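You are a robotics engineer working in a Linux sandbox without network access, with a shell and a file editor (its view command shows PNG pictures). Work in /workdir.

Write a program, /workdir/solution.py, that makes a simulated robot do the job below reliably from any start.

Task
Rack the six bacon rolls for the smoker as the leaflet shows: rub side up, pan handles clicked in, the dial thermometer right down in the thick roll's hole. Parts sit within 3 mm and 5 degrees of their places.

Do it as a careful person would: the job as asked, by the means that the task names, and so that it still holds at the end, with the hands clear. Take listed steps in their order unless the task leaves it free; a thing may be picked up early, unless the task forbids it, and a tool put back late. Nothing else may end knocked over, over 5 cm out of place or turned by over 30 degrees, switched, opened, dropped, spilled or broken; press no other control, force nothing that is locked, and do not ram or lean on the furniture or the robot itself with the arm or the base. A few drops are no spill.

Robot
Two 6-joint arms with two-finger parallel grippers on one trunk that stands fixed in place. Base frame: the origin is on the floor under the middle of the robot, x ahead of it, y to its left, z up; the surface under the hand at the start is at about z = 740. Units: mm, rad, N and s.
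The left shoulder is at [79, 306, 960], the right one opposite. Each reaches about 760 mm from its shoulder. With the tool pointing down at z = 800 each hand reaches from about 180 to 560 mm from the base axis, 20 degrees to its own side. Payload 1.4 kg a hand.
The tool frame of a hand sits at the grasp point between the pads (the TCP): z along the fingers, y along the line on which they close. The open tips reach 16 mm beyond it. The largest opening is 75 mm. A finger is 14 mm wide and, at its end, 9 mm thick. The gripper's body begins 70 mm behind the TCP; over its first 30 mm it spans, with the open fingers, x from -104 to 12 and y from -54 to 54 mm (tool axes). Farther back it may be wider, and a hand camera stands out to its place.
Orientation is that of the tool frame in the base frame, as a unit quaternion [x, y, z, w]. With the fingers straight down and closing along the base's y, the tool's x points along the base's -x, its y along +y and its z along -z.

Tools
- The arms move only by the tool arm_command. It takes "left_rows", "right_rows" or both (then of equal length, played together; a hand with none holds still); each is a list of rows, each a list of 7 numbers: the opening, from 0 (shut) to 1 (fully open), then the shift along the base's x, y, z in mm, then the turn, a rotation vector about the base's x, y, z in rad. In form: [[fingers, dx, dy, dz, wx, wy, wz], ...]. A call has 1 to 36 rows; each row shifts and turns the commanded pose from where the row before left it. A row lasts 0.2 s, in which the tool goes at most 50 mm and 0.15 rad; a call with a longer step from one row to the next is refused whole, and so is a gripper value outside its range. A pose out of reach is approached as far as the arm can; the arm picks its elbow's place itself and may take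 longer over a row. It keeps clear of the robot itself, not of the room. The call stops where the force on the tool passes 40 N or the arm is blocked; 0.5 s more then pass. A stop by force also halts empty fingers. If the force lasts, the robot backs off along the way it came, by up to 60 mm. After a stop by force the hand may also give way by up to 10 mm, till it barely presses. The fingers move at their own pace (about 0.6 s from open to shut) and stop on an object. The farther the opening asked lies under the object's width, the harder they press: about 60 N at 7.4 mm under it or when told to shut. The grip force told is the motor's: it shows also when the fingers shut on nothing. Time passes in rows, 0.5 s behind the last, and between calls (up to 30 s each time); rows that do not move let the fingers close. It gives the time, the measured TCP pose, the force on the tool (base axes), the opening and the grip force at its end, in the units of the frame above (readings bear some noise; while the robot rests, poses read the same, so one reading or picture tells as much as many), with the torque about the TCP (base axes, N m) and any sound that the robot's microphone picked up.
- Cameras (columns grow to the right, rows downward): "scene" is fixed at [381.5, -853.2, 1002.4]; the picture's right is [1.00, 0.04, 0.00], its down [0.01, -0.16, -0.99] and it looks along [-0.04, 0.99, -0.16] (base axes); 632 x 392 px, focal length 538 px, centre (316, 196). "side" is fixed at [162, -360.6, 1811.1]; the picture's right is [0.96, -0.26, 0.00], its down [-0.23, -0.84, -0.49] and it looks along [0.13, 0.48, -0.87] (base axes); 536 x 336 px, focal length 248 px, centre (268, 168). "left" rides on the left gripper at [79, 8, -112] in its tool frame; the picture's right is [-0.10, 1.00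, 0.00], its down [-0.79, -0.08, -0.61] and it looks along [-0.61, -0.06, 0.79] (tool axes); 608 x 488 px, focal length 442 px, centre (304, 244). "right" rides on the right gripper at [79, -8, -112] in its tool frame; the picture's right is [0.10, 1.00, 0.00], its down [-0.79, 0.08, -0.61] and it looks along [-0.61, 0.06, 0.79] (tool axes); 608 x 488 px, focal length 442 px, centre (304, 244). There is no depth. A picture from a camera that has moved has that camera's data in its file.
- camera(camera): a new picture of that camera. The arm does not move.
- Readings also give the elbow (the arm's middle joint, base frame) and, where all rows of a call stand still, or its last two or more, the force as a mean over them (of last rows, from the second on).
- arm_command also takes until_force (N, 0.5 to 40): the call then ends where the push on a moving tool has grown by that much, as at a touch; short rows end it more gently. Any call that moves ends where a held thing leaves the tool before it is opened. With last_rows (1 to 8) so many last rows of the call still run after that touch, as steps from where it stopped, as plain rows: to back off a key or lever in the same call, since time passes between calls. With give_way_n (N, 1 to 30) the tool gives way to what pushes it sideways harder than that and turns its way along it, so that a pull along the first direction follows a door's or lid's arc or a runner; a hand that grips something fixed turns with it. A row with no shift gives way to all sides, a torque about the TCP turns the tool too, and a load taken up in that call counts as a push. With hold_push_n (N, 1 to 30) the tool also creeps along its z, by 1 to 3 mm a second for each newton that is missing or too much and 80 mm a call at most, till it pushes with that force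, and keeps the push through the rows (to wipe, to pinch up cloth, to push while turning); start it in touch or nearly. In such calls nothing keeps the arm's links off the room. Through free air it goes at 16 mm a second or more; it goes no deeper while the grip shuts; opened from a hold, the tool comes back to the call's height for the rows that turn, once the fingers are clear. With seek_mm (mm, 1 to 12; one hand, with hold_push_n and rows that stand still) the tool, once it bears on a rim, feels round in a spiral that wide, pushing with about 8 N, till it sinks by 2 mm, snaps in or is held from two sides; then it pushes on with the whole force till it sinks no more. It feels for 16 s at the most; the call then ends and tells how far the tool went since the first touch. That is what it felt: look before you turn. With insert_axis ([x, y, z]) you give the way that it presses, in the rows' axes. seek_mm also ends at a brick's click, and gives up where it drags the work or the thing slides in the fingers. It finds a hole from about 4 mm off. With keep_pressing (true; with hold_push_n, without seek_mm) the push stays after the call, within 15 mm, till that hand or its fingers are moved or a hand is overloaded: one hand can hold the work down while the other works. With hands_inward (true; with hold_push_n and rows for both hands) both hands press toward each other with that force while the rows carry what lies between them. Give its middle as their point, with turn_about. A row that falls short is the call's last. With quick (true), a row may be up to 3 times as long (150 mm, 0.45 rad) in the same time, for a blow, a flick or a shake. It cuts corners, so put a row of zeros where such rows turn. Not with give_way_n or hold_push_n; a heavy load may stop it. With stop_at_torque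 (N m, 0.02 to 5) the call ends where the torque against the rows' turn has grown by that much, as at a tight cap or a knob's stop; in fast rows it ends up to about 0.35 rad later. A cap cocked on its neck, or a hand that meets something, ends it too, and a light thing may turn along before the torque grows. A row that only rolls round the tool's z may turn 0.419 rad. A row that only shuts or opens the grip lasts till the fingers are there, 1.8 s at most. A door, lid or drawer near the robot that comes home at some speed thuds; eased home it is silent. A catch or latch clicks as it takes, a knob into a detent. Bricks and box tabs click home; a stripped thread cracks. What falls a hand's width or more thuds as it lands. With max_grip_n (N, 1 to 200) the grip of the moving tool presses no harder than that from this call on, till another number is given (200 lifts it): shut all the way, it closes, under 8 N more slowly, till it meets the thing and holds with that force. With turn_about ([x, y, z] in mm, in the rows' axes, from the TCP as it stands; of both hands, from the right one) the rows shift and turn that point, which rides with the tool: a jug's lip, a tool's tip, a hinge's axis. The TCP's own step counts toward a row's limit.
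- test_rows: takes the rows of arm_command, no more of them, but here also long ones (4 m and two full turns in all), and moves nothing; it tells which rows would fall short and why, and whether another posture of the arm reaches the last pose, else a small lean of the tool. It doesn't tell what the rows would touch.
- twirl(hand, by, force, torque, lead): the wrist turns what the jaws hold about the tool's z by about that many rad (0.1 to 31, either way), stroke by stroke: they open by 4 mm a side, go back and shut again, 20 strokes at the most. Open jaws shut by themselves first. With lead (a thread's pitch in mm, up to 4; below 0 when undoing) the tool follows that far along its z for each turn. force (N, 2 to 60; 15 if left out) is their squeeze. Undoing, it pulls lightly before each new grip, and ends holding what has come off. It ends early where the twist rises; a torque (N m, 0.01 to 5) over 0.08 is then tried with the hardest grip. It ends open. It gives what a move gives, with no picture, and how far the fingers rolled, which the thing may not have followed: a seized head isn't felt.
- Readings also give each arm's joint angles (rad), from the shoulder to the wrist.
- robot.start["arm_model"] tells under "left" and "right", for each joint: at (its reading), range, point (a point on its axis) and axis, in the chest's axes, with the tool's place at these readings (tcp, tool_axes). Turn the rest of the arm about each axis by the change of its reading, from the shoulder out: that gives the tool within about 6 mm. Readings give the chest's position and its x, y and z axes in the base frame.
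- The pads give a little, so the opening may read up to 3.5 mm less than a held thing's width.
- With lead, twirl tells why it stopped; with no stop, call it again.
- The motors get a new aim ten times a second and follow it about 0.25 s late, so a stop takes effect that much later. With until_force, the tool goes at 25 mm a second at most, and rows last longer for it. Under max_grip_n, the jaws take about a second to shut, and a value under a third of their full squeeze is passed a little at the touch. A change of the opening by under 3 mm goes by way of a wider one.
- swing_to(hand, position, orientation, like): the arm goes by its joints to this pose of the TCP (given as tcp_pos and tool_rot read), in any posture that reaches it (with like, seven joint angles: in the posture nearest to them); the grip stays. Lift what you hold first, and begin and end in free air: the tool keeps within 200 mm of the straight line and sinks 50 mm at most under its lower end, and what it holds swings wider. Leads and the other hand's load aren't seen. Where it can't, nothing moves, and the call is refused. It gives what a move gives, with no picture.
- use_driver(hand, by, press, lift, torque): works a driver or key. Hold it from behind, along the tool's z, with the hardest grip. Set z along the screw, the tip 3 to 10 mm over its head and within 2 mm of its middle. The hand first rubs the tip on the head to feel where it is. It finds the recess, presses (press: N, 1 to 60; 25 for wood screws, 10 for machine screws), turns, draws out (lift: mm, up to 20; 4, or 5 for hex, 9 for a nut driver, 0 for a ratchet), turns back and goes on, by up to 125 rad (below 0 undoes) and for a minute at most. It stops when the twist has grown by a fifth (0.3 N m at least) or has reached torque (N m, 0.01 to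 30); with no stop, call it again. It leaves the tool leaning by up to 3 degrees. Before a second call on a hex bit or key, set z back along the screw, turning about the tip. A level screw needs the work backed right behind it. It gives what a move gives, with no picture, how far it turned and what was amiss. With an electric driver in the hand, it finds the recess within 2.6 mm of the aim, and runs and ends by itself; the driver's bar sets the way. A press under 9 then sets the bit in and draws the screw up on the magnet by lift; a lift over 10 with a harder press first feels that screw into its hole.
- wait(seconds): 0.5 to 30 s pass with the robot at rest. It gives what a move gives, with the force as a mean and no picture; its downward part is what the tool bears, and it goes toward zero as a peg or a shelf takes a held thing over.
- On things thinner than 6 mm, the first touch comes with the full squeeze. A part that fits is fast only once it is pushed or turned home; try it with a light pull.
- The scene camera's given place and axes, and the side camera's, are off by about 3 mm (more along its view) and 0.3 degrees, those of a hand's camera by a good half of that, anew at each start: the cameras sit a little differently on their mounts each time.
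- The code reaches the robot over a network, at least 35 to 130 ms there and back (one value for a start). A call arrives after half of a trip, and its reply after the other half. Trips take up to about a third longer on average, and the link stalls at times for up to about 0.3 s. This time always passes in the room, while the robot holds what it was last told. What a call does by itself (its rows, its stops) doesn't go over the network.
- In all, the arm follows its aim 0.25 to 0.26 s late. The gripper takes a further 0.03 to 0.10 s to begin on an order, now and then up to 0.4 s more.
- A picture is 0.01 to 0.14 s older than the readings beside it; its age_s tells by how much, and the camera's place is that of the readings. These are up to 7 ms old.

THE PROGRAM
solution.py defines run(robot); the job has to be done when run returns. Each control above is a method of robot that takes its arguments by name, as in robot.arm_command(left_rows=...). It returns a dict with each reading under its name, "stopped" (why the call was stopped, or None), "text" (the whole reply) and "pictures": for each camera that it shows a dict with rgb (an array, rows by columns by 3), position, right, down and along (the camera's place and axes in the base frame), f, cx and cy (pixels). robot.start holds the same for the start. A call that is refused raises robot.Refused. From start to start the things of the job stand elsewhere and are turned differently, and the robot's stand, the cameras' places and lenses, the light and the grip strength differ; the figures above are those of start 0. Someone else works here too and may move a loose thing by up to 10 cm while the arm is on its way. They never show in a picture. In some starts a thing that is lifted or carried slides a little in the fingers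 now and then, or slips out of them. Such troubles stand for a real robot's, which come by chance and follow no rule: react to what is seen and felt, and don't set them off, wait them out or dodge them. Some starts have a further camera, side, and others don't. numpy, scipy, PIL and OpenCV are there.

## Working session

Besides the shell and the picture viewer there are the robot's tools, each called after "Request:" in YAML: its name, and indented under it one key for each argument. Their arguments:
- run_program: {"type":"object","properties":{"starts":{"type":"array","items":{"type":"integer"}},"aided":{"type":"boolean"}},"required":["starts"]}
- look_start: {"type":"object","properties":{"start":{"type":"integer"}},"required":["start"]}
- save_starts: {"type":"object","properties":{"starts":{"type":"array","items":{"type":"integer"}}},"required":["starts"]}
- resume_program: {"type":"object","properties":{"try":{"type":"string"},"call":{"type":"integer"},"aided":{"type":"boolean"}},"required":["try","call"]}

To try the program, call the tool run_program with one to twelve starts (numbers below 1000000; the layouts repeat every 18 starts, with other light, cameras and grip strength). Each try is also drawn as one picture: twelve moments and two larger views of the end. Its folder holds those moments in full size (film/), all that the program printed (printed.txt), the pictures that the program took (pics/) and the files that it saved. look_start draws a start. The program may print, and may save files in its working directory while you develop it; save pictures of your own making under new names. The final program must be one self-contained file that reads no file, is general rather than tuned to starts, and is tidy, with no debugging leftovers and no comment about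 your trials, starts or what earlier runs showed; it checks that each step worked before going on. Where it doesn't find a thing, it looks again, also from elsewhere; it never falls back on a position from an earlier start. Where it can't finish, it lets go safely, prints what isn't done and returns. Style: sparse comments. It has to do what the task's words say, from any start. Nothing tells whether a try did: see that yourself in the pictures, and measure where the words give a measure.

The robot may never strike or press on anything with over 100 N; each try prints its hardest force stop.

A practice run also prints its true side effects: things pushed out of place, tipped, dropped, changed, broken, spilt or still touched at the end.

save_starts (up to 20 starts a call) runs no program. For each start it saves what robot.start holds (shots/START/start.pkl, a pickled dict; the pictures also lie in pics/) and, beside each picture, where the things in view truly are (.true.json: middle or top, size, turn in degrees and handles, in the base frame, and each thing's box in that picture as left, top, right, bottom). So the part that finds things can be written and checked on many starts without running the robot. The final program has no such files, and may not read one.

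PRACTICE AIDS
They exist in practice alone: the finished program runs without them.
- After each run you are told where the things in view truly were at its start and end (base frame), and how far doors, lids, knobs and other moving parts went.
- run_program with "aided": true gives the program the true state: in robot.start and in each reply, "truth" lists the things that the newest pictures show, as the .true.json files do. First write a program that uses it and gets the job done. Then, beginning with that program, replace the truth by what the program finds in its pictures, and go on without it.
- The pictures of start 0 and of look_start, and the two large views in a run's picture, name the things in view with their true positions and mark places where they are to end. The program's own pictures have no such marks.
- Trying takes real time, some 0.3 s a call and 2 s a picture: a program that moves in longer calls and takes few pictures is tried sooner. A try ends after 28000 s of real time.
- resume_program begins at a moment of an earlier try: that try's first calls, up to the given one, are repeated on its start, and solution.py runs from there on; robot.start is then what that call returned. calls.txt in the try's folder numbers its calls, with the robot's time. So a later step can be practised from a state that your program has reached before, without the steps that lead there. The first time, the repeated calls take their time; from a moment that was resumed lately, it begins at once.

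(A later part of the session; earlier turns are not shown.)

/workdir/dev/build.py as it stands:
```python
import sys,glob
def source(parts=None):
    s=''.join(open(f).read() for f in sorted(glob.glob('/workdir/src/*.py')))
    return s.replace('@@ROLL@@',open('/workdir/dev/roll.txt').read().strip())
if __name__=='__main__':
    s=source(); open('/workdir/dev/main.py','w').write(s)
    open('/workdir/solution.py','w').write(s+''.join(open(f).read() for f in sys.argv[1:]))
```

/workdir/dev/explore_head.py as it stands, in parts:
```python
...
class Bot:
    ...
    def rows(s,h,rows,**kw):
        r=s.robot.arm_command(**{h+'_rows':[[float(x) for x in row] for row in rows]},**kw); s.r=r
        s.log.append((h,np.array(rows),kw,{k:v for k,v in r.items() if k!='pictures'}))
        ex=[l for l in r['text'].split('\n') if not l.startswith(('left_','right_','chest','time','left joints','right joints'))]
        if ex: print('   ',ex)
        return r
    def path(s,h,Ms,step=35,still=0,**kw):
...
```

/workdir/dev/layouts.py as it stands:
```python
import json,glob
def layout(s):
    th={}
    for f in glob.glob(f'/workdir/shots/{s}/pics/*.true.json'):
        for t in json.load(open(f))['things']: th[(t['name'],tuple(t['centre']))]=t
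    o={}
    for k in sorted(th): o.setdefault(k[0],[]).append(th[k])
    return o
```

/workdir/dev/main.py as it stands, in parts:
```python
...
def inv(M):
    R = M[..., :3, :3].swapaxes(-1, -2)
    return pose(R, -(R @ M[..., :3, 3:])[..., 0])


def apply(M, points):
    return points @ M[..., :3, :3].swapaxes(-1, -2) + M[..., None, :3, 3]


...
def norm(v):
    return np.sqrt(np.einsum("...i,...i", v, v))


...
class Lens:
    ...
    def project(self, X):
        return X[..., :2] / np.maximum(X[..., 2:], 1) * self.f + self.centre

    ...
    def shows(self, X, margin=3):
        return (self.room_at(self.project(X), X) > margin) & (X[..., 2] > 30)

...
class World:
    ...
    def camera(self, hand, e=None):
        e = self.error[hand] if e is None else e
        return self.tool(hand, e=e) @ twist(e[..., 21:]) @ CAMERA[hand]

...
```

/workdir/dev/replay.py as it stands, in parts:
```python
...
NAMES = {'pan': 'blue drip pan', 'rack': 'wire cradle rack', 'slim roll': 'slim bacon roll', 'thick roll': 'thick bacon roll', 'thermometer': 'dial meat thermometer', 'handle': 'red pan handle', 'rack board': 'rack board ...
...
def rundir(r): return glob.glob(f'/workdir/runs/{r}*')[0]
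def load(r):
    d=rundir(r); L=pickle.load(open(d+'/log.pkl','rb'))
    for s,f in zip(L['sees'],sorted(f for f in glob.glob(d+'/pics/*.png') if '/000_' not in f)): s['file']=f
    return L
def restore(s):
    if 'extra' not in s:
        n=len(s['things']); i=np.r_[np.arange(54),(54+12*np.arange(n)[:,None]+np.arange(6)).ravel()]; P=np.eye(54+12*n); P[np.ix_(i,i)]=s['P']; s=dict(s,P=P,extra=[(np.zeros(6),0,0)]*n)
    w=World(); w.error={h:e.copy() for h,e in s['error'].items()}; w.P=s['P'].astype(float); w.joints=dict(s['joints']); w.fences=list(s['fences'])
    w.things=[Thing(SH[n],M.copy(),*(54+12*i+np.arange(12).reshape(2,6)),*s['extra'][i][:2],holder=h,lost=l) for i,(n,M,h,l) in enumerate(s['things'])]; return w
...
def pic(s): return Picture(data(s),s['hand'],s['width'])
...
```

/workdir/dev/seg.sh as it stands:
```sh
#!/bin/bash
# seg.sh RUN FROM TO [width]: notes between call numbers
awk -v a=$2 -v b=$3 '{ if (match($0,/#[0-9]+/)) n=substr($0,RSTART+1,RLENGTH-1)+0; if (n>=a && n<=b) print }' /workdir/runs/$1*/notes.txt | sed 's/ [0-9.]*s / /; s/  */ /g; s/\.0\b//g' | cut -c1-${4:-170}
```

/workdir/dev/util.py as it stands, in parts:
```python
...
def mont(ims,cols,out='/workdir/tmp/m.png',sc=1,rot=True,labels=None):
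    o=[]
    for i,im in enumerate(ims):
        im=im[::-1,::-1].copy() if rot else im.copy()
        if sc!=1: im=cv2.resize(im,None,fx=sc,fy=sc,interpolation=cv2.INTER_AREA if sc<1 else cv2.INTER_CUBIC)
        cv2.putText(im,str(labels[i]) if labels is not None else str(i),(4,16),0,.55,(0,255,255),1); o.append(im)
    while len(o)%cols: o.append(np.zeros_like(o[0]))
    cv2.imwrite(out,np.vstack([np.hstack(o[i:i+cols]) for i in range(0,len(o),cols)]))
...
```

View /workdir/runs/024_start8/film.png

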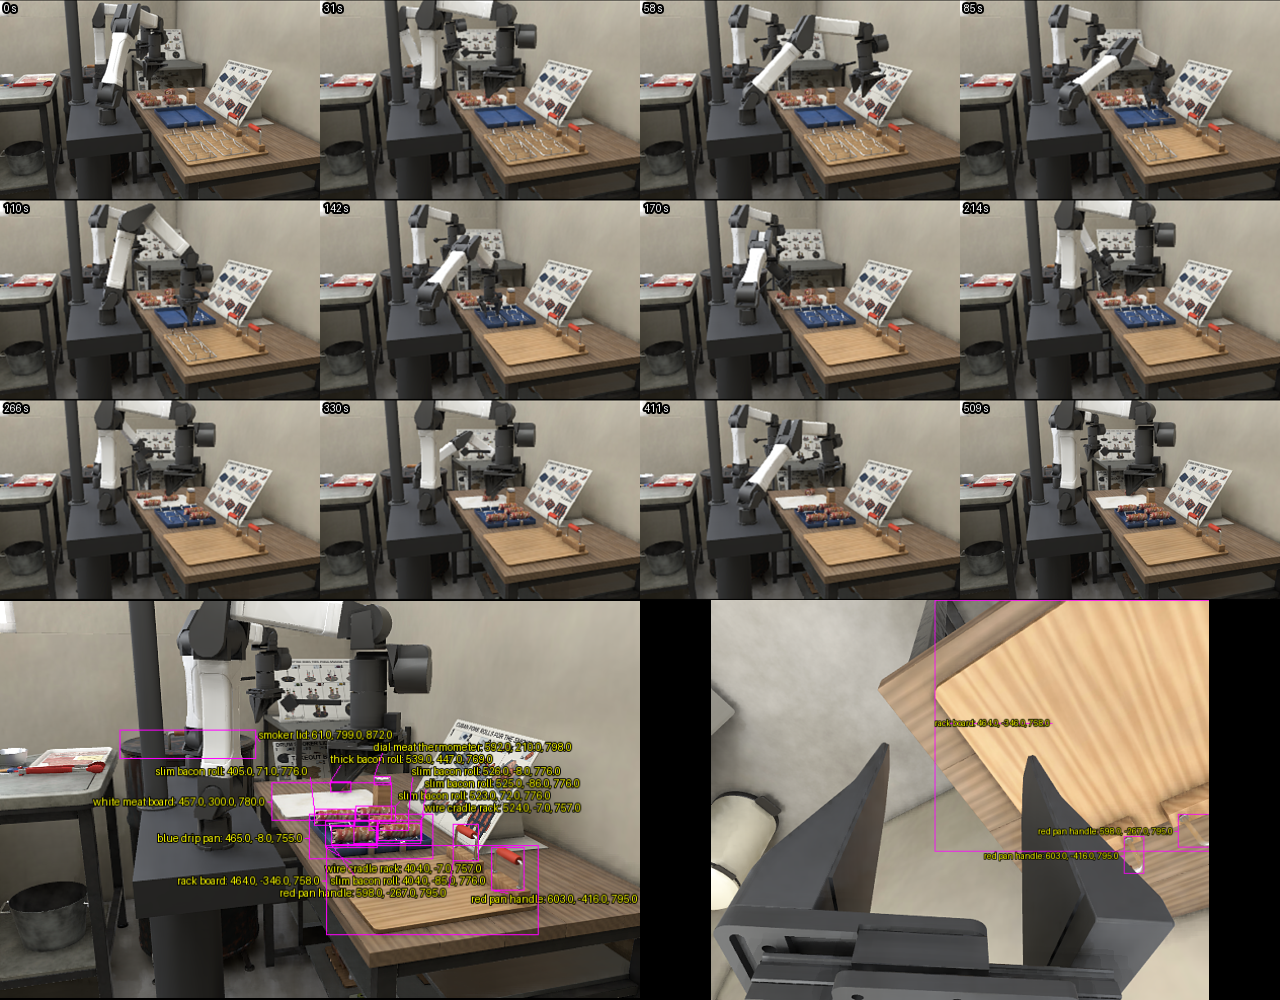

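```bash
cd /workdir && sed -n 33,44p runs/024_start8/notes.txt | cut -c1-250; sed -n 71,125p runs/024_start8/notes.txt | cut -c1-200
```

```text
WORK_ON near rack
PICK rack1 right w=58 at [ 366.2 -345.3  750.3] z=[-0.0, -0.0, -1.0] y=[-1.0, -0.04, 0.0]
 #54 r 0.1s pan 0.99/0.0, rack1 0.96/0.6
 #56 r 0.1s rack1 0.92/0.6
 #58 r 0.1s rack1 0.90/0.5
   #61 stopped in row 9 (right hand): the held thing left the tool; the commanded pose is now the measured one F [1.1, -0.1, 1.1]
MISHAP the rack slipped out
BACK_OFF 
WORK_ON near rack
LOCATE rack1
 #64 r 1.1s pan 0.73/0.5, slim2 0.85/0.9, slim3 0.86/0.6, slim4 0.85/1.0, rack0 0.95/0.2 (0.2,-1.4,0.5;0,0), handle0 0.89/0.9, rackB 0.91/0.5, rack1 0.96/0.8
PICK rack1 right w=58 at [ 364.6 -345.1  750.1] z=[-0.0, 0.0, -1.0] y=[1.0, 0.04, -0.0]
WORK_ON far right roll
PICK slim4 right w=43 at [354.4 224.3 767.8] z=[0.71, 0.09, -0.7] y=[-0.01, 0.99, 0.12]
   #100 right hand out of reach, approached as far as the arm can: row 11 (row 11: the arm would meet the robot's body; short by 12.0 mm and 0.035 rad) F [-0.3, 0.4, 0.2]
 #101 r 0.6s pan 0.75/0.3, slim0 0.68/0.5, slim2 0.80/0.6, thick 0.65/1.0 (-1.1,2.7,-0.1;2,1), ther 0.78/0.7, meatB 0.99/0.5, slim3 0.84/0.7, slim4 0.83/0.9, rack0 0.86/0.4, rack1 0.88/0.2
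   #102 right hand out of reach, approached as far as the arm can: row 1 (row 1: the arm would meet the robot's body; short by 4.0 mm and 0.0 rad) F [-1.2, -0.2, 0.7]
   #103 right hand out of reach, approached as far as the arm can: row 1 (row 1: the arm would meet the robot's body; short by 4.0 mm and 0.0 rad) F [-0.7, 1.0, 0.2]
   #104 right hand out of reach, approached as far as the arm can: row 1 (row 1: the arm would meet the robot's body; short by 3.0 mm and 0.0 rad) F [0.9, 0.2, 0.4]
MISHAP the hand does not get there
BACK_OFF 
WORK_ON far right roll
PICK slim1 left w=43 at [345.1 405.9 767.4] z=[0.72, 0.0, -0.69] y=[0.08, 0.99, 0.08]
   #107 left hand out of reach, approached as far as the arm can: row 10 (row 10: the arm would meet the robot's body; short by 4.0 mm and 0.035 rad) F [-1.1, -0.2, 0.1]
 #108 l 0.4s slim0 0.71/0.3, slim1 0.86/1.0, slim2 0.81/0.8, thick 0.76/0.8 (-1.2,2.3,0.1;2,0), slim3 0.83/0.9
   #109 left hand out of reach, approached as far as the arm can: row 1 (row 1: the arm would meet the robot's body; short by 4.0 mm and 0.017 rad) F [-1.0, 0.7, 0.6]
   #110 left hand out of reach, approached as far as the arm can: row 1 (row 1: the arm would meet the robot's body; short by 4.0 mm and 0.017 rad) F [-1.0, -1.1, -0.1]
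   #111 left hand out of reach, approached as far as the arm can: row 1 (row 1: the arm would meet the robot's body; short by 4.0 mm and 0.017 rad) F [-1.3, 0.4, -0.7]
MISHAP the hand does not get there
BACK_OFF 
WORK_ON far right roll
PICK slim4 left w=43 at [354.5 225.7 768.7] z=[0.71, 0.1, -0.7] y=[-0.02, 0.99, 0.12]
   #113 left hand out of reach, approached as far as the arm can: row 5 (row 5: the arm would meet the robot's body; short by 9.0 mm and 0.017 rad) F [-0.5, 0.8, 0.6]
 #114 l 0.5s pan 0.66/0.3, slim0 0.78/0.6, slim1 0.84/0.5, slim2 0.84/0.3, thick 0.72/1.0 (-1.0,1.9,0.4;1,1), ther 0.82/0.5, slim3 0.85/1.0, slim4 0.82/0.9, rack0 0.84/0.3
   #115 left hand out of reach, approached as far as the arm can: row 1 (row 1: the arm would meet the robot's body; short by 4.0 mm and 0.0 rad) F [-0.8, 0.5, 1.0]
   #116 left hand out of reach, approached as far as the arm can: row 1 (row 1: the arm would meet the robot's body; short by 4.0 mm and 0.0 rad) F [-0.5, 0.4, 0.6]
   #117 left hand out of reach, approached as far as the arm can: row 1 (row 1: the arm would meet the robot's body; short by 4.0 mm and 0.0 rad) F [-1.2, -0.4, 0.2]
MISHAP the hand does not get there
BACK_OFF 
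WORK_ON far right roll
PICK slim3 left w=43 at [352.  307.4 769.2] z=[0.71, 0.07, -0.7] y=[0.05, 0.99, 0.15]
   #119 left hand out of reach, approached as far as the arm can: row 2 (row 2: the arm would meet the robot's body; short by 25.0 mm and 0.07 rad) F [-0.7, -1.1, 1.3]
 #120 l 0.5s pan 0.67/0.4, slim0 0.81/0.6, slim1 0.86/0.6, slim2 0.83/0.3, thick 0.71/1.0 (-1.1,2.0,0.4;1,0), ther 0.75/0.5, meatB 0.98/0.2, slim3 0.85/0.9, slim4 0.82/1.0, rack0 0.85/0.4
   #121 left hand out of reach, approached as far as the arm can: row 2 (row 2: the arm would meet the robot's body; short by 7.0 mm and 0.0 rad) F [0.1, 0.0, 0.0]
   #122 left hand out of reach, approached as far as the arm can: row 1 (row 1: the arm would meet the robot's body; short by 4.0 mm and 0.0 rad) F [0.2, 0.0, 0.9]
   #123 left hand out of reach, approached as far as the arm can: row 2 (row 2: the arm would meet the robot's body; short by 7.0 mm and 0.0 rad) F [0.1, 0.7, 1.4]
MISHAP the hand does not get there
BACK_OFF 
   #124 left hand out of reach, approached as far as the arm can: row 7 (row 7: the arm would meet the robot's body; short by 6.0 mm and 0.0 rad) F [-0.4, 0.3, -0.7]
WORK_ON far right roll
PICK slim3 left w=42 at [352.1 307.3 769.1] z=[0.49, -0.23, -0.84] y=[0.05, 0.97, -0.24]
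 #126 l 0.5s pan 0.75/0.4, slim0 0.83/0.8, slim1 0.90/0.7, slim2 0.81/0.2, thick 0.66/0.2 (-1.1,1.8,0.4;1,0), ther 0.71/0.2, meatB 0.99/0.2, slim3 0.88/1.0, slim4 0.88/1.0, rack0 0.87/0.4
 #128 l 0.4s slim0 0.81/0.6, slim1 0.84/0.4, slim3 0.84/1.0, slim4 0.81/0.9, rack0 0.86/0.3
 #130 l 0.3s slim0 0.76/0.5, slim3 0.84/1.0, slim4 0.80/0.6, rack0 0.89/0.2
 #133 l 0.4s pan 0.66/0.3, slim1 0.85/0.2, thick 0.70/0.4 (-1.1,1.9,0.5;1,0), slim3 0.81/1.0 (-0.3,0.4,1.4;-0,0), slim4 0.88/0.8, rack0 0.89/0.3
PUT slim3 w=41.5 final=True at [524.4 -79.4 775.8] z=[0.5, -0.21, -0.84] intool [ 0.4 -1.8  8.6]
 #135 l 0.3s pan 0.91/0.2, slim3 0.81/1.0 (-0.3,0.6,-0.8;1,-0), rack0 0.84/0.2, handle1 0.81/0.3
     m#136 [-0.2  2.1  9.9  0.3  0.   0.3] F [-0.7, 0.6, -0.3]
     m#137 [0.  1.2 7.3 0.1 0.1 0.2] F [-5.1, 3.1, -0.8]
     m#138 [-0.4  1.   8.1 -0.1 -0.   0.1] F [-0.7, 0.3, -1.9]
 #139 l 0.3s pan 0.82/0.2, slim3 0.81/1.0 (0.8,0.5,0.2;0,0), rack0 0.88/0.2, handle1 0.74/0.3
     m#140 [ 0.6 -0.2  4.2 -0.1 -0.1 -0. ] F [0.7, -0.8, -1.3]
     m#141 [-0.4  1.1  1.  -0.1  0.1 -0. ] F [-3.8, 2.2, -1.1]
     m#142 [ 0.2 -0.8  2.8  0.1  0.2 -0.1] F [1.6, -1.9, -1.4]
 #143 l 0.2s pan 0.79/0.2, slim3 0.81/1.0 (0.1,0.2,-0.2;-0,-1), rack0 0.87/0.2, handle1 0.77/0.3
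 #146 l 0.2s pan 0.92/0.2, slim3 0.86/0.9 (-2.2,0.2,1.9;-0,1), rack0 0.84/0.3, handle1 0.83/0.4
  => off [-0.6 -0.7  0.3  0.5  0.5 -0.4]
```

```bash
cd /workdir && grep -n "MISHAP\|WORK_ON\|INSPECT" runs/024_start5/notes.txt | tr '\n' ';'; python dev/track.py 024_start5 024_start1 024_start2 024_start4 024_start6
```

```text
9:WORK_ON far rack;26:WORK_ON near rack;30:MISHAP the rack is gone;32:WORK_ON near rack;49:INSPECT far rack;52:WORK_ON far right roll;67:WORK_ON far middle roll;81:WORK_ON far left roll;98:WORK_ON near right roll;119:MISHAP it does not sit right;121:WORK_ON near right roll;126:MISHAP the hand met something;128:WORK_ON near right roll;151:WORK_ON near left roll;157:MISHAP the slim roll has moved;159:WORK_ON near left roll;173:INSPECT far right roll;176:WORK_ON thick roll;193:WORK_ON thick roll;207:INSPECT thick roll;212:WORK_ON near rack;229:WORK_ON near rack;243:WORK_ON near rack;257:WORK_ON near rack;275:WORK_ON near right roll;289:WORK_ON near left roll;297:MISHAP the arm met something;300:MISHAP the slim roll slipped out;301:WORK_ON near left roll;311:MISHAP the arm met something;314:MISHAP the slim roll slipped out;315:WORK_ON near left roll;332:WORK_ON thick roll;346:INSPECT thick roll;349:WORK_ON thermometer;364:INSPECT thermometer;367:WORK_ON left handle;382:WORK_ON right handle;402:INSPECT left handle;024_start5 #38 fr(1,-1;0) #65 nr(0,-1;0) #92 frr(1,0;0) #110 fmr(-0,0;0) #134 flr(1,-1;0) #155 nrr(1,-1;1) #158 nrr(2,0;1) #173 nr(0,-4;0) #173 nrr(2,-3;1) #203 nrr(0,-2;0) #232 nlr(0,-2;0) #279 tr(1,-2;0) #375 nr(-1,1;0) #395 nrr(-1,1;0) #443 nlr(-1,1;0) #461 tr(2,0;0) #513 lh(0,0;0) #538 rh(0,0;0)
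024_start1 #86 fr(-0,-2;0) #103 nr(-1,1;0) #140 frr(-1,0;0) #158 fmr(-0,0;0) #177 flr(-0,0;1) #202 nrr(-2,0;0) #221 nlr(-1,1;0) #248 tr(0,-1;0) #304 lh(0,0;0) #322 rh(0,0;0)
024_start2 #55 fr(1,0;0) #75 nr(0,1;0) #111 frr(1,0;0) #133 fmr(-0,4;1) #160 fmr(-0,0;0) #179 flr(-0,0;0) #199 nrr(0,0;0) #222 nlr(1,1;0) #249 tr(1,1;0) #311 lh(0,0;0) #333 rh(0,0;0)
024_start4 #53 fr(2,1;0) #86 nr(1,1;0) #119 frr(-0,2;1) #139 fmr(1,2;0) #158 flr(1,2;0) #161 flr(1,2;0) #177 nrr(1,1;1) #198 nlr(-1,0;0) #224 tr(0,1;0) #293 lh(0,0;0) #314 rh(0,0;0)
024_start6 #48 fr(-1,0;0) #69 nr(-2,1;0) #97 frr(-0,0;0) #115 fmr(-0,0;0) #134 flr(-0,0;0) #152 nrr(-1,1;0) #170 nlr(-1,0;0) #194 tr(1,1;0) #246 lh(0,0;0) #267 rh(0,0;0)
```

```bash
cd /workdir && sed -n 98,150p runs/024_start5/notes.txt | cut -c1-220; sed -n 286,316p runs/024_start5/notes.txt | cut -c1-220
```

```text
WORK_ON near right roll
PICK slim4 left w=43 at [461.3 189.8 768.2] z=[0.1, -0.18, -0.98] y=[0.08, 0.98, -0.17]
 #136 l 0.2s pan 0.78/0.2, ther 0.94/0.5, meatB 0.97/0.3
LOCATE slim4
 #138 l 0.3s pan 0.88/0.2, slim1 0.82/0.4, slim4 0.91/0.5, ther 0.93/0.8, meatB 0.99/0.4
 #140 l 0.1s pan 0.79/0.2, ther 0.94/0.5, meatB 0.95/0.3
 #142 l 0.2s pan 0.98/0.1, slim4 0.95/0.4, meatB 0.92/0.2
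 #144 l 0.2s pan 0.99/0.0, slim4 0.95/0.4
 #147 l 0.2s pan 0.99/0.1, slim4 0.95/1.0 (-0.3,1.2,0.6;-1,-0)
PUT slim4 w=41.9 final=True at [ 319.6 -142.7  776.2] z=[0.12, -0.15, -0.98] intool [ 0.6 -1.   9. ]
 #149 l 0.5s pan 0.90/0.1, slim0 0.69/0.2, slim3 0.82/0.2, slim4 0.93/1.0 (0.4,-0.4,1.7;-1,-2), rack0 0.91/0.2, rack1 0.87/0.1
     m#150 [ 0.7  0.5  7.6  0.2 -0.3  0.1] F [1.8, -4.0, -1.2]
 #151 l 0.4s pan 0.92/0.2, slim3 0.71/0.2, slim4 0.94/1.0 (-0.2,-0.4,2.3;-1,-2), rack0 0.93/0.2
     m#152 [0.2 0.7 7.7 0.1 0.  0. ] F [1.9, -3.9, -2.4]
 #153 l 0.4s pan 0.91/0.2, slim4 0.95/1.0 (-0.2,-0.7,2.2;-1,-2), rack0 0.93/0.2
     m#154 [-0.1 -0.7  3.  -0.1  0.   0. ] F [-1.8, 2.6, -1.3]
 #155 l 0.3s pan 0.92/0.2, slim4 0.94/1.0 (-0.8,-0.1,2.1;-1,-2), rack0 0.93/0.2
 #158 l 0.5s pan 0.94/0.2, slim1 0.73/0.3, slim3 0.86/0.8, slim4 0.94/0.9 (-1.5,-0.4,2.8;-1,1), rack0 0.89/0.4, rack1 0.88/0.2
  => off [ 2.1 -0.1  0.3 -0.5  0.2  0. ]
 #160 l 0.4s pan 0.95/0.4, slim1 0.80/0.8, slim3 0.88/0.9, slim4 0.92/1.0, rack0 0.95/0.6, rack1 0.93/0.3, handle1 0.86/0.2
 #162 l 0.4s pan 0.96/0.3, slim0 0.89/0.4, slim3 0.87/1.0, slim4 0.84/1.0, rack0 0.97/0.2, rack1 0.93/0.1
MISHAP it does not sit right
BACK_OFF 
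WORK_ON near right roll
PICK slim4 right w=40 at [ 322.4 -143.4  776.7] z=[-0.01, -0.72, -0.7] y=[-0.0, -0.7, 0.72]
 #165 r 0.3s pan 0.90/0.1, slim4 0.74/1.0, rack0 0.78/0.3, rackB 0.95/0.2
 #173 r 0.3s slim4 0.75/1.0* (2.7,-1.2,0.5;0,1), rackB 0.97/0.2
   #174 stopped in row 5 (right hand): the force on the tool passed its limit at 52 N (the readings are from after the stop); the commanded pose is now the measured one F [-1.7, 7.1, 13.2]
MISHAP the hand met something
BACK_OFF 
WORK_ON near right roll
PICK slim4 right w=43 at [ 324.2 -147.7  776.7] z=[0.01, -0.13, -0.99] y=[-0.0, 0.99, -0.13]
 #177 r 0.6s pan 0.94/0.2, slim1 0.79/0.5, slim3 0.88/0.9, slim4 0.89/0.9, rack0 0.94/0.5*, rack1 0.89/0.3
 #179 r 0.4s pan 0.92/0.1, slim3 0.82/0.5, slim4 0.92/1.0, rack0 0.92/0.3, rack1 0.92/0.1
 #187 r 0.4s slim4 0.94/1.0* (-3.8,-2.3,-2.2;-0,1), rack0 0.66/0.2
 #192 r 0.3s pan 0.87/0.2, slim4 0.91/1.0 (-0.9,-1.0,2.4;-0,0), rack0 0.91/0.3
PUT slim4 w=41.6 final=True at [ 321.7 -144.9  776.2] z=[-0.01, -0.15, -0.99] intool [ 0.4 -0.6 10. ]
 #194 r 0.4s pan 0.91/0.2, slim3 0.74/0.2, slim4 0.91/1.0 (-1.0,-0.8,1.9;-0,-0), rack0 0.94/0.3
     m#195 [ 1.1 -0.2 10.3  0.1 -0.3 -0.4] F [0.6, -0.2, -0.6]
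     m#196 [-0.  -0.   9.6 -0.2 -0.1  0. ] F [0.7, -0.4, -0.9]
 #197 r 0.2s pan 0.88/0.2, slim4 0.91/1.0 (-0.6,-1.0,2.7;-0,-1), rack0 0.93/0.3
     m#198 [-0.4 -1.   2.7 -0.3  0.1 -0.2] F [0.4, 0.0, -0.4]
     m#199 [-0.4 -0.5  2.6 -0.3  0.3  0.3] F [-0.1, 0.1, 1.3]
     m#200 [-0.4 -0.5  2.7 -0.3  0.3  0.3] F [1.1, -1.0, 0.8]
     m#201 [-0.1 -1.4  2.5  0.   0.  -0. ] F [1.3, 2.2, 0.1]
     m#202 [-0.2 -0.7  2.2  0.  -0.1  0.1] F [-0.1, -0.2, 2.6]
 #203 r 0.3s pan 0.89/0.2, slim4 0.92/1.0 (-0.5,-0.7,2.1;0,-1), rack0 0.92/0.3
     m#204 [-0.5 -0.8  2.2  0.2 -0.1  0.1] F [-0.9, -0.6, 1.2]
     m#205 [-0.7 -0.6  2.1 -0.1  0.2  0. ] F [-1.4, -2.2, 2.1]
     m#206 [-0.8 -0.3  2.  -0.1  0.1  0. ] F [-0.9, -1.1, 1.3]
 #207 r 0.4s pan 0.88/0.2, slim4 0.91/1.0 (-0.4,-0.4,2.1;-0,-1), rack0 0.91/0.3
 #210 r 0.4s pan 0.93/0.2, slim1 0.75/0.5, slim3 0.87/0.9, slim4 0.90/0.9 (-0.6,-0.6,2.0;0,0), rack0 0.94/0.4, rack1 0.92/0.2
  => off [-0.3  0.2  0.2 -0.  -0.1  0.2]
 #395 l 0.2s slim2 0.83/1.0 (0.4,-0.6,2.3;-0,0), rack0 0.94/0.4
 #398 l 0.2s pan 0.85/0.2, slim2 0.79/1.0 (-0.2,-0.2,2.2;-0,0), rack0 0.96/0.5
  => off [-1.   0.1  0.2 -0.3  0.  -0.4]
WORK_ON near left roll
PICK slim4 left w=43 at [432.1 211.8 769.4] z=[-0.01, -0.0, -1.0] y=[1.0, -0.01, -0.01]
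 #400 l 0.2s pan 0.84/0.2, slim4 0.89/0.9 (0.3,1.1,1.7;0,0), meatB 0.97/0.3
 #403 l 0.2s pan 0.92/0.1, slim4 0.91/1.0 (0.4,1.3,1.1;0,0)
 #405 l 0.2s slim4 0.91/1.0
 #409 l 0.3s pan 0.87/0.1, slim4 0.91/1.0 (0.9,2.4,1.5;0,1)
PUT slim4 w=42.3 final=True at [326.9  11.6 776.2] z=[0.0, 0.01, -1.0] intool [-0.7  0.1  8. ]
   #410 stopped in row 8 (left hand): the held thing left the tool; the commanded pose is now the measured one F [1.8, -1.5, -0.3]
MISHAP the arm met something
  => off [ 67.1 152.1  57.7  -0.5   0.5 -62.9]
BACK_OFF 
MISHAP the slim roll slipped out
WORK_ON near left roll
LOCATE slim4
 #413 l 1.2s pan 0.88/0.5, slim0 0.86/0.6, slim1 0.85/0.5, slim2 0.84/1.0, thick 0.83/1.0, slim3 0.88/0.8, ther 0.94/0.8, meatB 0.99/0.7, rack0 0.98/0.7, rack1 0.96/0.2, handle0 0.92/0.3 (0.7,-2.2,-0.6;-1,0), rackB 0.99/
PICK slim4 left w=43 at [424.8 211.8 769.5] z=[-0.04, 0.37, -0.93] y=[1.0, 0.01, -0.04]
 #415 l 0.2s pan 0.93/0.1, slim4 0.85/0.9, meatB 1.00/0.3
 #417 l 0.2s slim4 0.86/1.0
 #419 l 0.2s slim4 0.85/1.0
 #422 l 0.2s slim4 0.87/1.0 (0.5,-0.2,0.1;-1,0)
PUT slim4 w=42.0 final=True at [327.2  11.6 776.2] z=[-0.38, -0.0, -0.93] intool [-0.5 -0.3  7.9]
   #423 stopped in row 8 (left hand): the held thing left the tool; the commanded pose is now the measured one F [2.2, -2.4, 0.1]
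MISHAP the arm met something
  => off [ 63.9 165.5  73.8  -2.5  -4.8 -67.7]
BACK_OFF 
MISHAP the slim roll slipped out
WORK_ON near left roll
LOCATE slim4
```

```bash
cd /workdir && cat > tmp/calls.py <<'E'
import sys; sys.path.insert(0,'/workdir/dev')
from replay import *
L=pickle.load(open(rundir(sys.argv[1])+'/log.pkl','rb'))
for n,name,kw,r in L['calls']:
    if int(sys.argv[2])<=n<=int(sys.argv[3]):
        h='left' if 'left_rows' in kw else 'right'; rows=np.array(kw[h+'_rows'])
        print(n,h[0],len(rows),rows[:,1:4].sum(0).round(1),r[h+'_tcp_pos'],r[h+'_ft_force'],r[h+'_gripper_width'],r['stopped'] or '',r.get('heard') or '')
E
python tmp/calls.py 024_start5 163 192; python tmp/calls.py 024_start5 409 412;  python tmp/calls.py 024_start8 246 249; cat dev/ed.py dev/resume.py tmp/body.py tmp/plan1.py
```

```text
163 l 21 [-48.9 516.7  95.1] [258.3, 429.3, 1000.4] [1.0, 1.1, 0.9] 50.5  
164 r 36 [  38.   358.3 -171.5] [297.5, -71.7, 828.9] [0.0, -0.6, -0.4] 53.9  
166 r 8 [ -0.2 -32.2 -31.9] [298.2, -102.0, 800.7] [-0.8, 7.2, 6.5] 53.7  
167 r 2 [-0.4 -1.3 -2.8] [297.9, -102.9, 799.8] [-2.5, 9.7, 11.5] 53.5  
168 r 2 [-0.2 -0.6 -1.8] [297.8, -103.4, 799.5] [-2.7, 9.6, 12.6] 53.3  
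169 r 2 [-0.1 -0.2 -1.5] [297.3, -103.9, 799.5] [-3.4, 8.7, 14.0] 53.3  
170 r 2 [ 0.2  0.1 -1.5] [297.4, -104.3, 799.2] [-3.9, 9.5, 14.8] 53.3  
171 r 2 [ 0.1  0.3 -1.2] [297.5, -104.1, 799.0] [-3.4, 9.3, 16.1] 53.4  
172 r 2 [ 0.1  0.2 -1. ] [297.7, -104.7, 798.9] [-4.4, 9.7, 16.2] 53.4  
174 r 6 [  2.9 -21.5 -18.2] [298.1, -104.9, 799.6] [-1.7, 7.1, 13.2] 53.4 stopped in row 5 (right hand): the force on the tool passed its limit at 52 N (the readings are from after the stop); the commanded pose is now the measured one 
175 r 9 [-1.9 34.7 36.2] [295.3, -74.3, 830.8] [-0.5, -0.7, 0.6] 53.5  
176 r 32 [ 10.9 -47.2  23.7] [305.1, -121.7, 854.0] [1.0, 0.1, 0.3] 56.6  
178 r 8 [  0.4  -6.1 -44.6] [306.0, -127.5, 811.1] [-0.2, -0.2, -0.2] 56.6  
180 r 6 [  0.1  -3.3 -25.7] [305.2, -129.6, 789.9] [0.5, -0.5, 13.6] 56.3  
181 r 2 [ 0.8 -0.9 -4. ] [305.3, -129.3, 788.8] [1.9, -1.9, 21.9] 56.4  
182 r 2 [ 0.6 -1.1 -3. ] [303.2, -130.4, 787.3] [1.7, -1.6, 27.1] 56.2  
183 r 2 [ 2.2 -0.2 -1.8] [302.2, -130.6, 786.1] [1.6, -2.0, 29.8] 56.1  
184 r 2 [ 3.  -0.  -0.9] [302.7, -130.7, 786.4] [1.6, -1.8, 30.3] 56.1  
185 r 2 [ 2.5  0.  -1.1] [302.1, -131.5, 785.1] [-0.1, -0.4, 29.5] 56.2  
186 r 2 [ 3.1  0.6 -0.1] [302.6, -132.0, 785.2] [-0.2, 0.0, 30.0] 56.2  
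188 r 2 [-2.1 -0.8 -3.1] [301.7, -131.7, 783.7] [1.1, -1.6, 35.3] 56.1  
189 r 2 [-0.1 -0.4 -0.9] [301.6, -131.7, 783.6] [2.2, -1.5, 37.7] 55.9  
190 r 1 [0. 0. 0.] [302.1, -126.3, 782.4] [-0.3, 0.6, 36.5] 41.8  
191 r 8 [ 0.5  5.8 29.8] [316.9, -126.8, 798.2] [0.7, 1.3, -2.6] 41.6  
410 l 19 [-104.5 -197.4   17. ] [376.7, 172.5, 844.7] [1.8, -1.5, -0.3] 21.4 stopped in row 8 (left hand): the held thing left the tool; the commanded pose is now the measured one 
411 l 7 [ 0.1 -0.1 39.8] [376.1, 172.5, 883.1] [1.4, 0.0, -0.3] 0.0  
412 l 8 [-106.6   82.8  132.1] [271.3, 255.0, 1017.2] [0.9, -0.2, 1.5] 0.0  
247 l 26 [-134.5 -443.6   24.2] [518.9, 401.7, 895.4] [-1.1, -0.2, 0.6] 34.2 stopped in row 7 (left hand): the held thing left the tool; the commanded pose is now the measured one 
248 l 21 [-119.1 -402.7  -66.6] [399.7, -2.4, 828.1] [-0.7, 0.8, -0.2] 0.0  
249 l 9 [-18.9   0.1  46.2] [380.7, -1.7, 873.5] [0.4, -0.5, -1.0] 0.0  
def sub(f,*pairs):
    f='/workdir/src/'+f if '/' not in f else f; s=open(f).read()
    for a,b in zip(pairs[::2],pairs[1::2]):
        assert s.count(a)==1,(f,s.count(a),a[:70]); s=s.replace(a,b)
    open(f,'w').write(s)
def between(f,a,b,new):
    f='/workdir/src/'+f if '/' not in f else f; s=open(f).read(); i=s.index(a); j=s.index(b,i) if b else len(s); open(f,'w').write(s[:i]+new+s[j:])
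"""python dev/resume.py RUN CALL [body.py]: solution.py that goes on from an arm call of a run"""
import sys,pickle,base64,zlib,glob,build
run,call=sys.argv[1],int(sys.argv[2]); L=pickle.load(open(glob.glob(f'/workdir/runs/{run}*')[0]+'/log.pkl','rb'))
s=[s for s in L['sees'] if s['n']<=call][-1]; lens={}; mount={}
for u in L['sees']: lens[u['hand']]=u['data']; mount[u['hand']]=u.get('mount')
fing={}
for n,name,kw,r in L['calls']:
    if n<=call:
        for h in ('left','right'):
            if h+'_rows' in kw: fing[h]=kw[h+'_rows'][-1][0]
blob=base64.b64encode(zlib.compress(pickle.dumps((s['post'],lens,mount,fing)))).decode()
body=open(sys.argv[3]).read() if len(sys.argv)>3 else 'def body(job): job.finish()\n'
open('/workdir/solution.py','w').write(build.source()+open('/workdir/dev/tail.py').read()+f'''
BLOB="{blob}"
{body}
def _run(robot):
    import base64,zlib
    s,lens,mount,fing=pickle.loads(zlib.decompress(base64.b64decode(BLOB)))
    robot.start=dict(robot.start,pictures={{h:dict(lens[h],rgb=np.zeros((488,608,3),np.uint8)) for h in SIDE}})
    job=Job(robot); w=job.world; job.mount={{h:CAMERA[h] if mount[h] is None else mount[h] for h in SIDE}}; job.fingers.update(fing)
    SH={{s.name:s for s in (PAN,RACK_BOARD,MEAT_BOARD,RACK,HANDLE,THERMOMETER,SLIM,THICK)}}
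    w.error,w.P,w.fences=s['error'],s['P'].astype(float),list(s['fences'])
    w.things=[Thing(SH[n],M.copy(),*(54+12*i+np.arange(12).reshape(2,6)),*s['extra'][i][:2],holder=h,lost=l) for i,(n,M,h,l) in enumerate(s['things'])]
    for t in w.things:
        if t.holder: t.width=job.width(t.holder)
    job.done={{sl:t for sl in SLOTS for t in w.all(sl.shape) if not t.holder and not t.lost and job.miss(t,sl)<1}}
    body(job)
''')
def around(job,target,n,dist=(170,220)):
    before=[]; pts=target+grid((-45,45),(-45,45),(-15,15))
    for k in range(n):
        try:
            hands=['left','right'] if target[1]<250 and k%3==2 else ['left' if target[1]>-100 else 'right']
            h,_=job.look(hands,target,pts,np.ones(len(pts)),dist,before)
            if h:
                job.see(h)
                for t in job.world.things: t.lost=False
        except Mishap: pass
def tip(job,t,ang):
    w=job.world; board=w.all(MEAT_BOARD)[0]; goals=free_places(w,t,board,rx(np.radians(ang)),drop=7)
    c,*how=Plan(w,t,goals).pick(); note('TIP',ang,c)
    assert c<np.inf
    job.pick(t,*how); c,p=Plan(w,t,goals,leeway=1).put()
    if c==np.inf: c,p=Plan(w,t,free_places(w,t,board,rx(np.radians(ang+np.array([-15,15,-30,30]))),drop=8),leeway=1).put()
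    assert c<np.inf
    job.put(t,p); t.lost=False; LOG.setdefault('tips',[]).append((job.robot.n,w.things.index(t),ang,p.pose()))

def body(job):
    w=job.world
    job.locate=lambda t: None
    job.watch=lambda h,t: job.see(h)
    A,B=[t for t in w.all(SLIM) if t.pose[1,3]>100]
    for t,a in ((A,70),(B,-70),(A,130),(A,170)):
        try:
            tip(job,t,a)
            for k in range(2):
                around(job,t.pose[:3,3],1)
                if w.where(t)[2,2]<.9: w.loosen(t,spread(1,6,4,.3,.02,.05))
            around(job,t.pose[:3,3],9 if a!=130 else 5)
        except Exception as e: note('FAILED',repr(e)); job.back_off()
    job.leave()
import sys; sys.path.insert(0,'/workdir/dev')
from replay import *
from layouts import layout
def truepose(t,name):
    M=shift(*t['centre'])@rz(np.radians(t['yaw']+90))
    if name in('slim roll','thick roll') and t['tilt']>3: M=M@rx(np.radians(t['tilt'])*sgn)
    if name=='thermometer' and t['tilt']>30: M=shift(*t['centre'])@ry(np.radians(t['tilt']))
    return M@shift(z=-MID.get(name,0))
def make(s):
    o=layout(s); j=Job.__new__(Job); j.world=w=World(); j.done={}; j.tries=Counter()
    for n,sh in SH.items():
        for t in o.get(NAMES[n],[]): w.add(sh).pose=truepose(t,n)
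    if not w.all(RACK_BOARD): w.add(RACK_BOARD).pose=shift(*(np.mean([t.pose[:2,3] for t in w.all(RACK)],0)+(29,0)),740)
    w.fences.append((np.array([[100, 0, 150, 100, 380, 150, 0]], float),shift(*j.pan.pose[:2, 3], TABLE) @ shift(200) @ ry(.45)))
    return j
sgn=1
if __name__=='__main__':
  for s in map(int,sys.argv[1:]):
    j=make(s); w=j.world; out=[]; t0=time.time()
    def pick(t,h,g,wd): w.joints[h]=w.joints_for(h,t.pose@g); w.hand_over(t,h); t.width=wd-2; j.h=h
    j.pick=pick
    for slot in SLOTS:
        for k in range(5):
            try: j.take_one([t for t in w.all(slot.shape) if t not in j.done.values()],slot)
            except Stuck: out.append('STUCK'); t=[t for t in w.all(slot.shape) if t not in j.done.values()][0]; t.pose=j.targets(slot)[0].pose(); break
            t=w.held(j.h); c,p=j.plan(t,slot,Plan.put); t.holder=None; t.pose=p.pose()
            if t.shape in ROLLS and t.pose[2,2]>.7 and not p.final: t.pose=shift(*t.pose[:2,3],750+t.shape.boxes[0,5])@rz(np.arctan2(t.pose[1,0],t.pose[0,0]))
            out.append(f'{j.h[0]}{c:.0f}'+('' if p.final else '>'))
            if p.final: break
        j.done[slot]=t
    print(s,' '.join(out),f'{time.time()-t0:.0f}s')
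```

```bash
cd /workdir && cat > tmp/forces.py <<'E'
import sys,glob,pickle,numpy as np
for d in sorted(glob.glob('/workdir/runs/019*')+glob.glob('/workdir/runs/024*')):
    L=pickle.load(open(d+'/log.pkl','rb')); F=[]
    for n,name,kw,r in L['calls']:
        h='left' if 'left_rows' in kw else 'right'; F.append((np.linalg.norm(r[h+'_ft_force']),n,r[h+'_ft_force'][2],r[h+'_tcp_pos'][2]))
    F=np.array(F); print(d[-11:],np.percentile(F[:,0],[50,75,90]).round(1),[f'{int(n)}:{f:.0f}/{z:.0f}' for f,n,z,h in F if f>8])
E
python tmp/forces.py
```

```text
/019_start0 [1.3 2.  2.8] ['243:9/9', '269:10/9', '289:10/10']
019_start11 [1.6 2.4 3.4] ['365:9/7', '385:11/10']
019_start12 [1.5 2.  2.7] ['267:11/11', '317:12/12']
/019_start3 [1.4 2.  3. ] ['234:13/13', '291:18/17']
/019_start7 [1.4 2.2 2.9] ['239:10/10', '281:12/12']
/019_start9 [1.6 2.2 3.1] ['301:8/8', '319:11/11']
/024_start1 [1.6 2.5 3.8] ['41:9/9', '42:9/9', '43:9/9', '46:8/8', '301:8/8', '319:13/12']
/024_start2 [1.4 2.2 3.2] ['74:8/6', '76:8/6', '277:10/10', '308:9/9', '330:10/10']
/024_start4 [1.4 2.  2.8] ['253:14/14', '311:9/9']
/024_start5 [1.5 2.2 3.9] ['166:10/6', '167:15/12', '168:16/13', '169:17/14', '170:18/15', '171:19/16', '172:19/16', '174:15/13', '180:14/14', '181:22/22', '182:27/27', '183:30/30', '184:30/30', '185:30/30', '186:30/30', '188:35/35', '189:38/38', '190:37/36', '486:9/9']
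/024_start6 [1.5 2.3 3.3] ['218:13/13', '243:8/7', '264:12/11']
/024_start8 [1.6 2.3 3.2] []
```

```bash
cd /workdir && dev/seg.sh 024_start1 25 90 190; dev/seg.sh 024_start2 66 80 190
```

```text
 #25 r rack0 0.89/0.6, rack1 0.91/0.2 (1.4,-0.6,0.5;1,0)
 #27 r rack0 0.89/0.6
 #31 r rack0 0.88/0.5 (1.6,-1.4,-0.1;1,0), rack1 0.86/0.3 (1.4,-0.7,0.5;1,0), rackB 0.89/0.2, handle1 0.88/0.3
PUT rack0 w=56.8 final=True at [469.3 56.5 743.9] z=[-0.01, 0.34, -0.94] intool [ 4.2 -1.2 20.3]
 #33 r pan 0.68/0.3, slim1!! 0.55/1**, rack0 0.87/0.5 (1.8,-1.2,-1.3;-0,1)
 m#34 [-0.9 0. 22.6 0. 0.5 -0.2] F [0.1, 0.6, -1.1]
 #35 r pan 0.80/0.2, slim1!! 0.59/0.7**, rack0 0.86/0.5 (1.9,-1.3,-1.3;-0,0)
 m#36 [-0.3 0.9 22.9 -0. 0.2 -0.2] F [2.9, 3.6, -1.5]
 #37 r slim1!! 0.61/0.7**, rack0 0.89/0.5 (0.6,-0.1,-0.8;-0,0)
 m#38 [-0.7 -0.1 5.3 -0.1 -0.1 0.1] F [0.7, 0.4, 5.6]
 m#39 [-1. -0.1 4.3 0.4 0.3 0.2] F [1.3, 0.2, 6.1]
 m#40 [-1.6 0.7 3.7 0.1 0.6 0.3] F [-2.1, -2.6, 6.9]
 m#41 [-1.3 0.3 3.3 0.4 0.5 0.1] F [0.2, 0.8, 8.8]
 m#42 [-1.3 0.8 2.7 0.4 0.5 0.1] F [2.1, -0.3, 9]
 m#43 [-1.2 0.7 1.7 0.3 0.3 -0.1] F [0.2, 0, 9.4]
 m#44 [-1.2 0.7 1.7 0.3 0.3 -0.1] F [1.5, -1.2, 7]
 #45 r pan 0.81/0.2, rack0 0.86/0.6* (-0.1,1,-2;0,-0)
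 m#46 [ 0.2 0.8 0.3 0.3 -0.1 -0. ] F [1.8, 0.3, 7.8]
 m#47 [ 0.4 0.6 0.4 0. -0.1 0. ] F [-1.9, -1.2, 4.9]
 m#48 [ 0.4 0.6 0.4 0. -0.1 0. ] F [-2, -1.6, 4.7]
 m#49 [ 0.6 0.5 0.8 0.1 -0.2 -0.1] F [1.8, 0.7, 4.5]
 m#50 [ 0.4 0.6 0.8 0.1 -0.2 -0.1] F [1.6, 1.3, 4.4]
 m#51 [ 0.7 0.2 0.9 -0.1 -0.2 0. ] F [-1.5, -1.9, 1.7]
 m#52 [ 1.3 -0.1 1.1 -0.1 -0.4 -0.1] F [-0.8, -0.8, 2.4]
 #53 r pan 0.79/0.2, rack0 0.86/0.5** (0.9,0.1,-0.8;0,1)
 m#54 [-0.3 -0. 2.1 0. -0.1 -0.1] F [1.5, 2, 2.9]
 #55 r pan 0.79/0.2, rack0 0.87/0.5* (0.4,0.5,-1.2;0,0)
 #58 r pan 0.72/0.3, slim1 0.73/1, rack0 0.94/0.6
 => off [-1. 0.7 0.5 0.6 3.8 0. ]
 #60 r pan 0.91/0.5, ther 0.98/0.3, meatB 0.97/0.2, rack0 0.92/0.9 (1.6,0.3,-2.8;0,-0), handle1 0.97/0.2
 #62 r pan 0.95/0.5, slim1 0.85/0.3, slim2 0.81/0.5, slim3 0.84/0.4 (1.5,-0.6,2.3;-2,1), ther 0.93/0.8 (1.4,0,0.3;0,1), meatB 0.94/0.6, slim4 0.79/0.7, rack0 0.97/0.9 (1.3,0.5,-2.7;-0,-0)
MISHAP it does not sit right
BACK_OFF 
WORK_ON far rack
PICK rack0 left w=58 at [470.2 55.9 744.8] z=[-0.07, -0.08, -0.99] y=[1, 0.03, -0.07]
 #65 l pan 0.91/0.2, rack0 0.92/0.6 (1,0.3,-2.3;-0,-0)
 #67 l pan 0.85/0.1, rack0 0.91/0.6 (0.9,0.3,-2.3;-0,-0)
 #69 l rack0 0.87/0.5 (0.9,0.3,-2.3;-0,-0)
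 #72 l pan 0.78/0.2, rack0 0.89/0.4 (1.1,-0.8,-1.5;-0,1)
PUT rack0 w=56.8 final=True at [472. 52.8 743.9] z=[0.01, -0.09, -1] intool [ 1.3 -0.9 21.4]
 #74 l pan 0.86/0.2, rack0 0.87/0.4 (1,-0,-1.5;-0,1)
 m#75 [-0.5 -0.4 24.4 0.1 0.3 -0. ] F [2, -1.1, -1.1]
 #76 l pan 0.97/0.1, rack0 0.90/0.4 (1,0.7,-1.1;-0,0)
 m#77 [-0.8 0.2 -0.3 0. 0. 0. ] F [-0.4, 2, -2.2]
 m#78 [-0. 0. 1.2 -0. -0. 0. ] F [-0.9, 1, -1.2]
 #79 l pan 0.99/0, rack0 0.88/0.4 (0.7,0.8,-1.1;-0,-1)
 m#80 [ 0.1 -0.2 1.4 -0.1 -0. 0. ] F [-0.2, -0.2, -1.8]
 #81 l pan 0.99/0, rack0 0.88/0.4 (0.8,0.8,-1;0,-1)
 m#82 [ 0.1 -0.3 1.5 -0.1 -0.1 0. ] F [-0.1, 0.4, -1.9]
 #83 l pan 0.99/0, rack0 0.88/0.4 (0.8,0.8,-2;0,-1)
 #86 l pan 0.89/0.2, rack0 0.89/0.6 (0.8,1.7,1.3;0,0)
 => off [ 0.4 -0.6 0.1 0. -0.1 0. ]
WORK_ON near rack
PICK rack1 right w=58 at [ 333.8 -268.6 750.2] z=[-0, -0, -1] y=[-1, -0.04, 0]
 #89 r pan 0.90/0.1, rack1 0.95/0.6
 #66 r pan 0.94/0.1, rack0 0.90/0.4 (-0.1,-1.2,2.3;-0,-1), rack1 0.82/0.2
 m#67 [ 0.7 0.6 24.1 0.4 -0.1 -0.1] F [-0.2, 0.6, -2.3]
 m#68 [ 0.1 0.5 23.1 0.3 -0.1 -0. ] F [0.2, 1, -0.4]
 #69 r pan 0.99/0, rack0 0.91/0.4 (-0.2,-0.1,2.3;-0,0), rack1 0.85/0.1
 m#70 [ 0.2 0.8 3.2 -0.2 -0. 0. ] F [0, 0.1, 0.6]
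 m#71 [-0.1 0.8 2.9 -0. -0.2 0. ] F [2.5, 2.7, 4.3]
 m#72 [ 0.4 0.4 2.8 -0. -0.2 -0.2] F [1.2, 3.8, 4.6]
 m#73 [ 0.4 0.4 2.8 -0. -0.2 -0.2] F [2, 4.4, 4.1]
 m#74 [ 0.5 0.3 2.4 0. -0.1 -0.1] F [2.6, 4.2, 6.3]
 #75 r pan 0.98/0, rack0 0.88/0.4 (-0.3,0.1,1.6;-0,0)
 m#76 [ 0.4 0.4 2.3 0.1 0. -0.1] F [2.3, 4.7, 6.2]
 #77 r pan 0.98/0, rack0 0.88/0.4 (-0.3,0.1,1.7;-0,0)
 m#78 [-0.3 0.5 2.3 0.2 0.1 -0. ] F [0.4, 0.7, 4.9]
 #79 r pan 0.97/0, rack0 0.88/0.4 (-0.7,0.6,1.6;-0,0)
```

```bash
cd /workdir && cat > tmp/crops.py <<'E'
import sys; sys.path.insert(0,'/workdir/dev')
from replay import *
def crops(run,name,test,half=90,sc=1.2):
    L=load(run); out=[]
    for s in L['sees']:
        for t in s['truth'] or []:
            if t['name']==NAMES[name] and test(t):
                w=restore(s['post']); p=pic(s); X=apply(inv(w.camera(s['hand'])),np.array([t['centre']],float))
                if not p.shows(X,10)[0]: continue
                u=p.project(X)[0]; k=p.f/X[0,2]; im=cv2.imread(s['file'])
                out.append((s['n'],cv2.resize(cv2.getRectSubPix(im,(int(2*half*k),)*2,tuple(map(float,u))),(int(2*half*sc),)*2,interpolation=cv2.INTER_CUBIC)))
    return out
if __name__=='__main__':
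    c=crops(sys.argv[1],sys.argv[2],lambda t:t['tilt']>40,int(sys.argv[3]),float(sys.argv[4])); print([n for n,_ in c])
    mont([i for _,i in c][:24],6,sc=1,labels=[str(n) for n,_ in c][:24])
E
python tmp/crops.py 020_start15 thermometer 75 1.4; cat dev/util.py; ls runs
```

```text
[4, 8, 10, 12, 18, 20, 26, 28, 42, 44, 46, 48, 50, 52, 54, 56, 58, 60, 62, 64, 66, 68]
import sys,pickle,cv2,numpy as np
sys.path.insert(0,'/workdir/dev')
from kin0 import *
np.set_printoptions(precision=2,suppress=True,linewidth=170)
def camT(p):
    R=np.c_[p['right'],p['down'],p['along']]; u,_,v=np.linalg.svd(R); return T(u@v,p['position'])
def proj(C,X,p):
    Y=(np.asarray(X,float)-C[:3,3])@C[:3,:3]
    return Y[...,:2]/np.maximum(Y[...,2:],1)*p['f']+(p['cx']-.5,p['cy']-.5)
def tf(M,X): return np.asarray(X,float)@M[:3,:3].T+M[:3,3]
def rect(x,y,z): return np.array([[-x,-y,z],[x,-y,z],[x,y,z],[-x,y,z],[-x,-y,z]],float)
def draw(im,uv,col=(0,255,0),sc=1):
    cv2.polylines(im,[np.round(np.clip((uv+.5)*sc-.5,-1e4,1e4)*16).astype(np.int32)],False,col,1,cv2.LINE_AA,4)
def bgr(p,sc=1):
    im=np.ascontiguousarray(p['rgb'][...,::-1])
    return im if sc==1 else cv2.resize(im,None,fx=sc,fy=sc,interpolation=cv2.INTER_CUBIC)
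def mont(ims,cols,out='/workdir/tmp/m.png',sc=1,rot=True,labels=None):
    o=[]
    for i,im in enumerate(ims):
        im=im[::-1,::-1].copy() if rot else im.copy()
        if sc!=1: im=cv2.resize(im,None,fx=sc,fy=sc,interpolation=cv2.INTER_AREA if sc<1 else cv2.INTER_CUBIC)
        cv2.putText(im,str(labels[i]) if labels is not None else str(i),(4,16),0,.55,(0,255,255),1); o.append(im)
    while len(o)%cols: o.append(np.zeros_like(o[0]))
    cv2.imwrite(out,np.vstack([np.hstack(o[i:i+cols]) for i in range(0,len(o),cols)]))
def se3(v): return T(Rot.from_rotvec(v[3:]).as_matrix(),v[:3])
def vec(M): return np.r_[M[:3,3],Rot.from_matrix(M[:3,:3]).as_rotvec()]
def vecd(M): return np.r_[M[:3,3],np.degrees(Rot.from_matrix(M[:3,:3]).as_rotvec())]
002_start4
003_start0
005_start4
006_start3
007_start3
008_start13
008_start15
009_start0
009_start12
009_start3
010_start0
010_start12
010_start16
010_start3
011_start4
012_start4
013_start4
014_start4
015_start4
016_start13
016_start2
016_start3
016_start7
017_start10
017_start13
017_start17
017_start2
017_start3
017_start7
018_start3
019_start0
019_start11
019_start12
019_start3
019_start7
019_start9
020_start15
020_start4
020_start7
021_start7
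022_start7
023_start10
023_start12
023_start16
024_start1
024_start2
024_start4
024_start5
024_start6
024_start8
```

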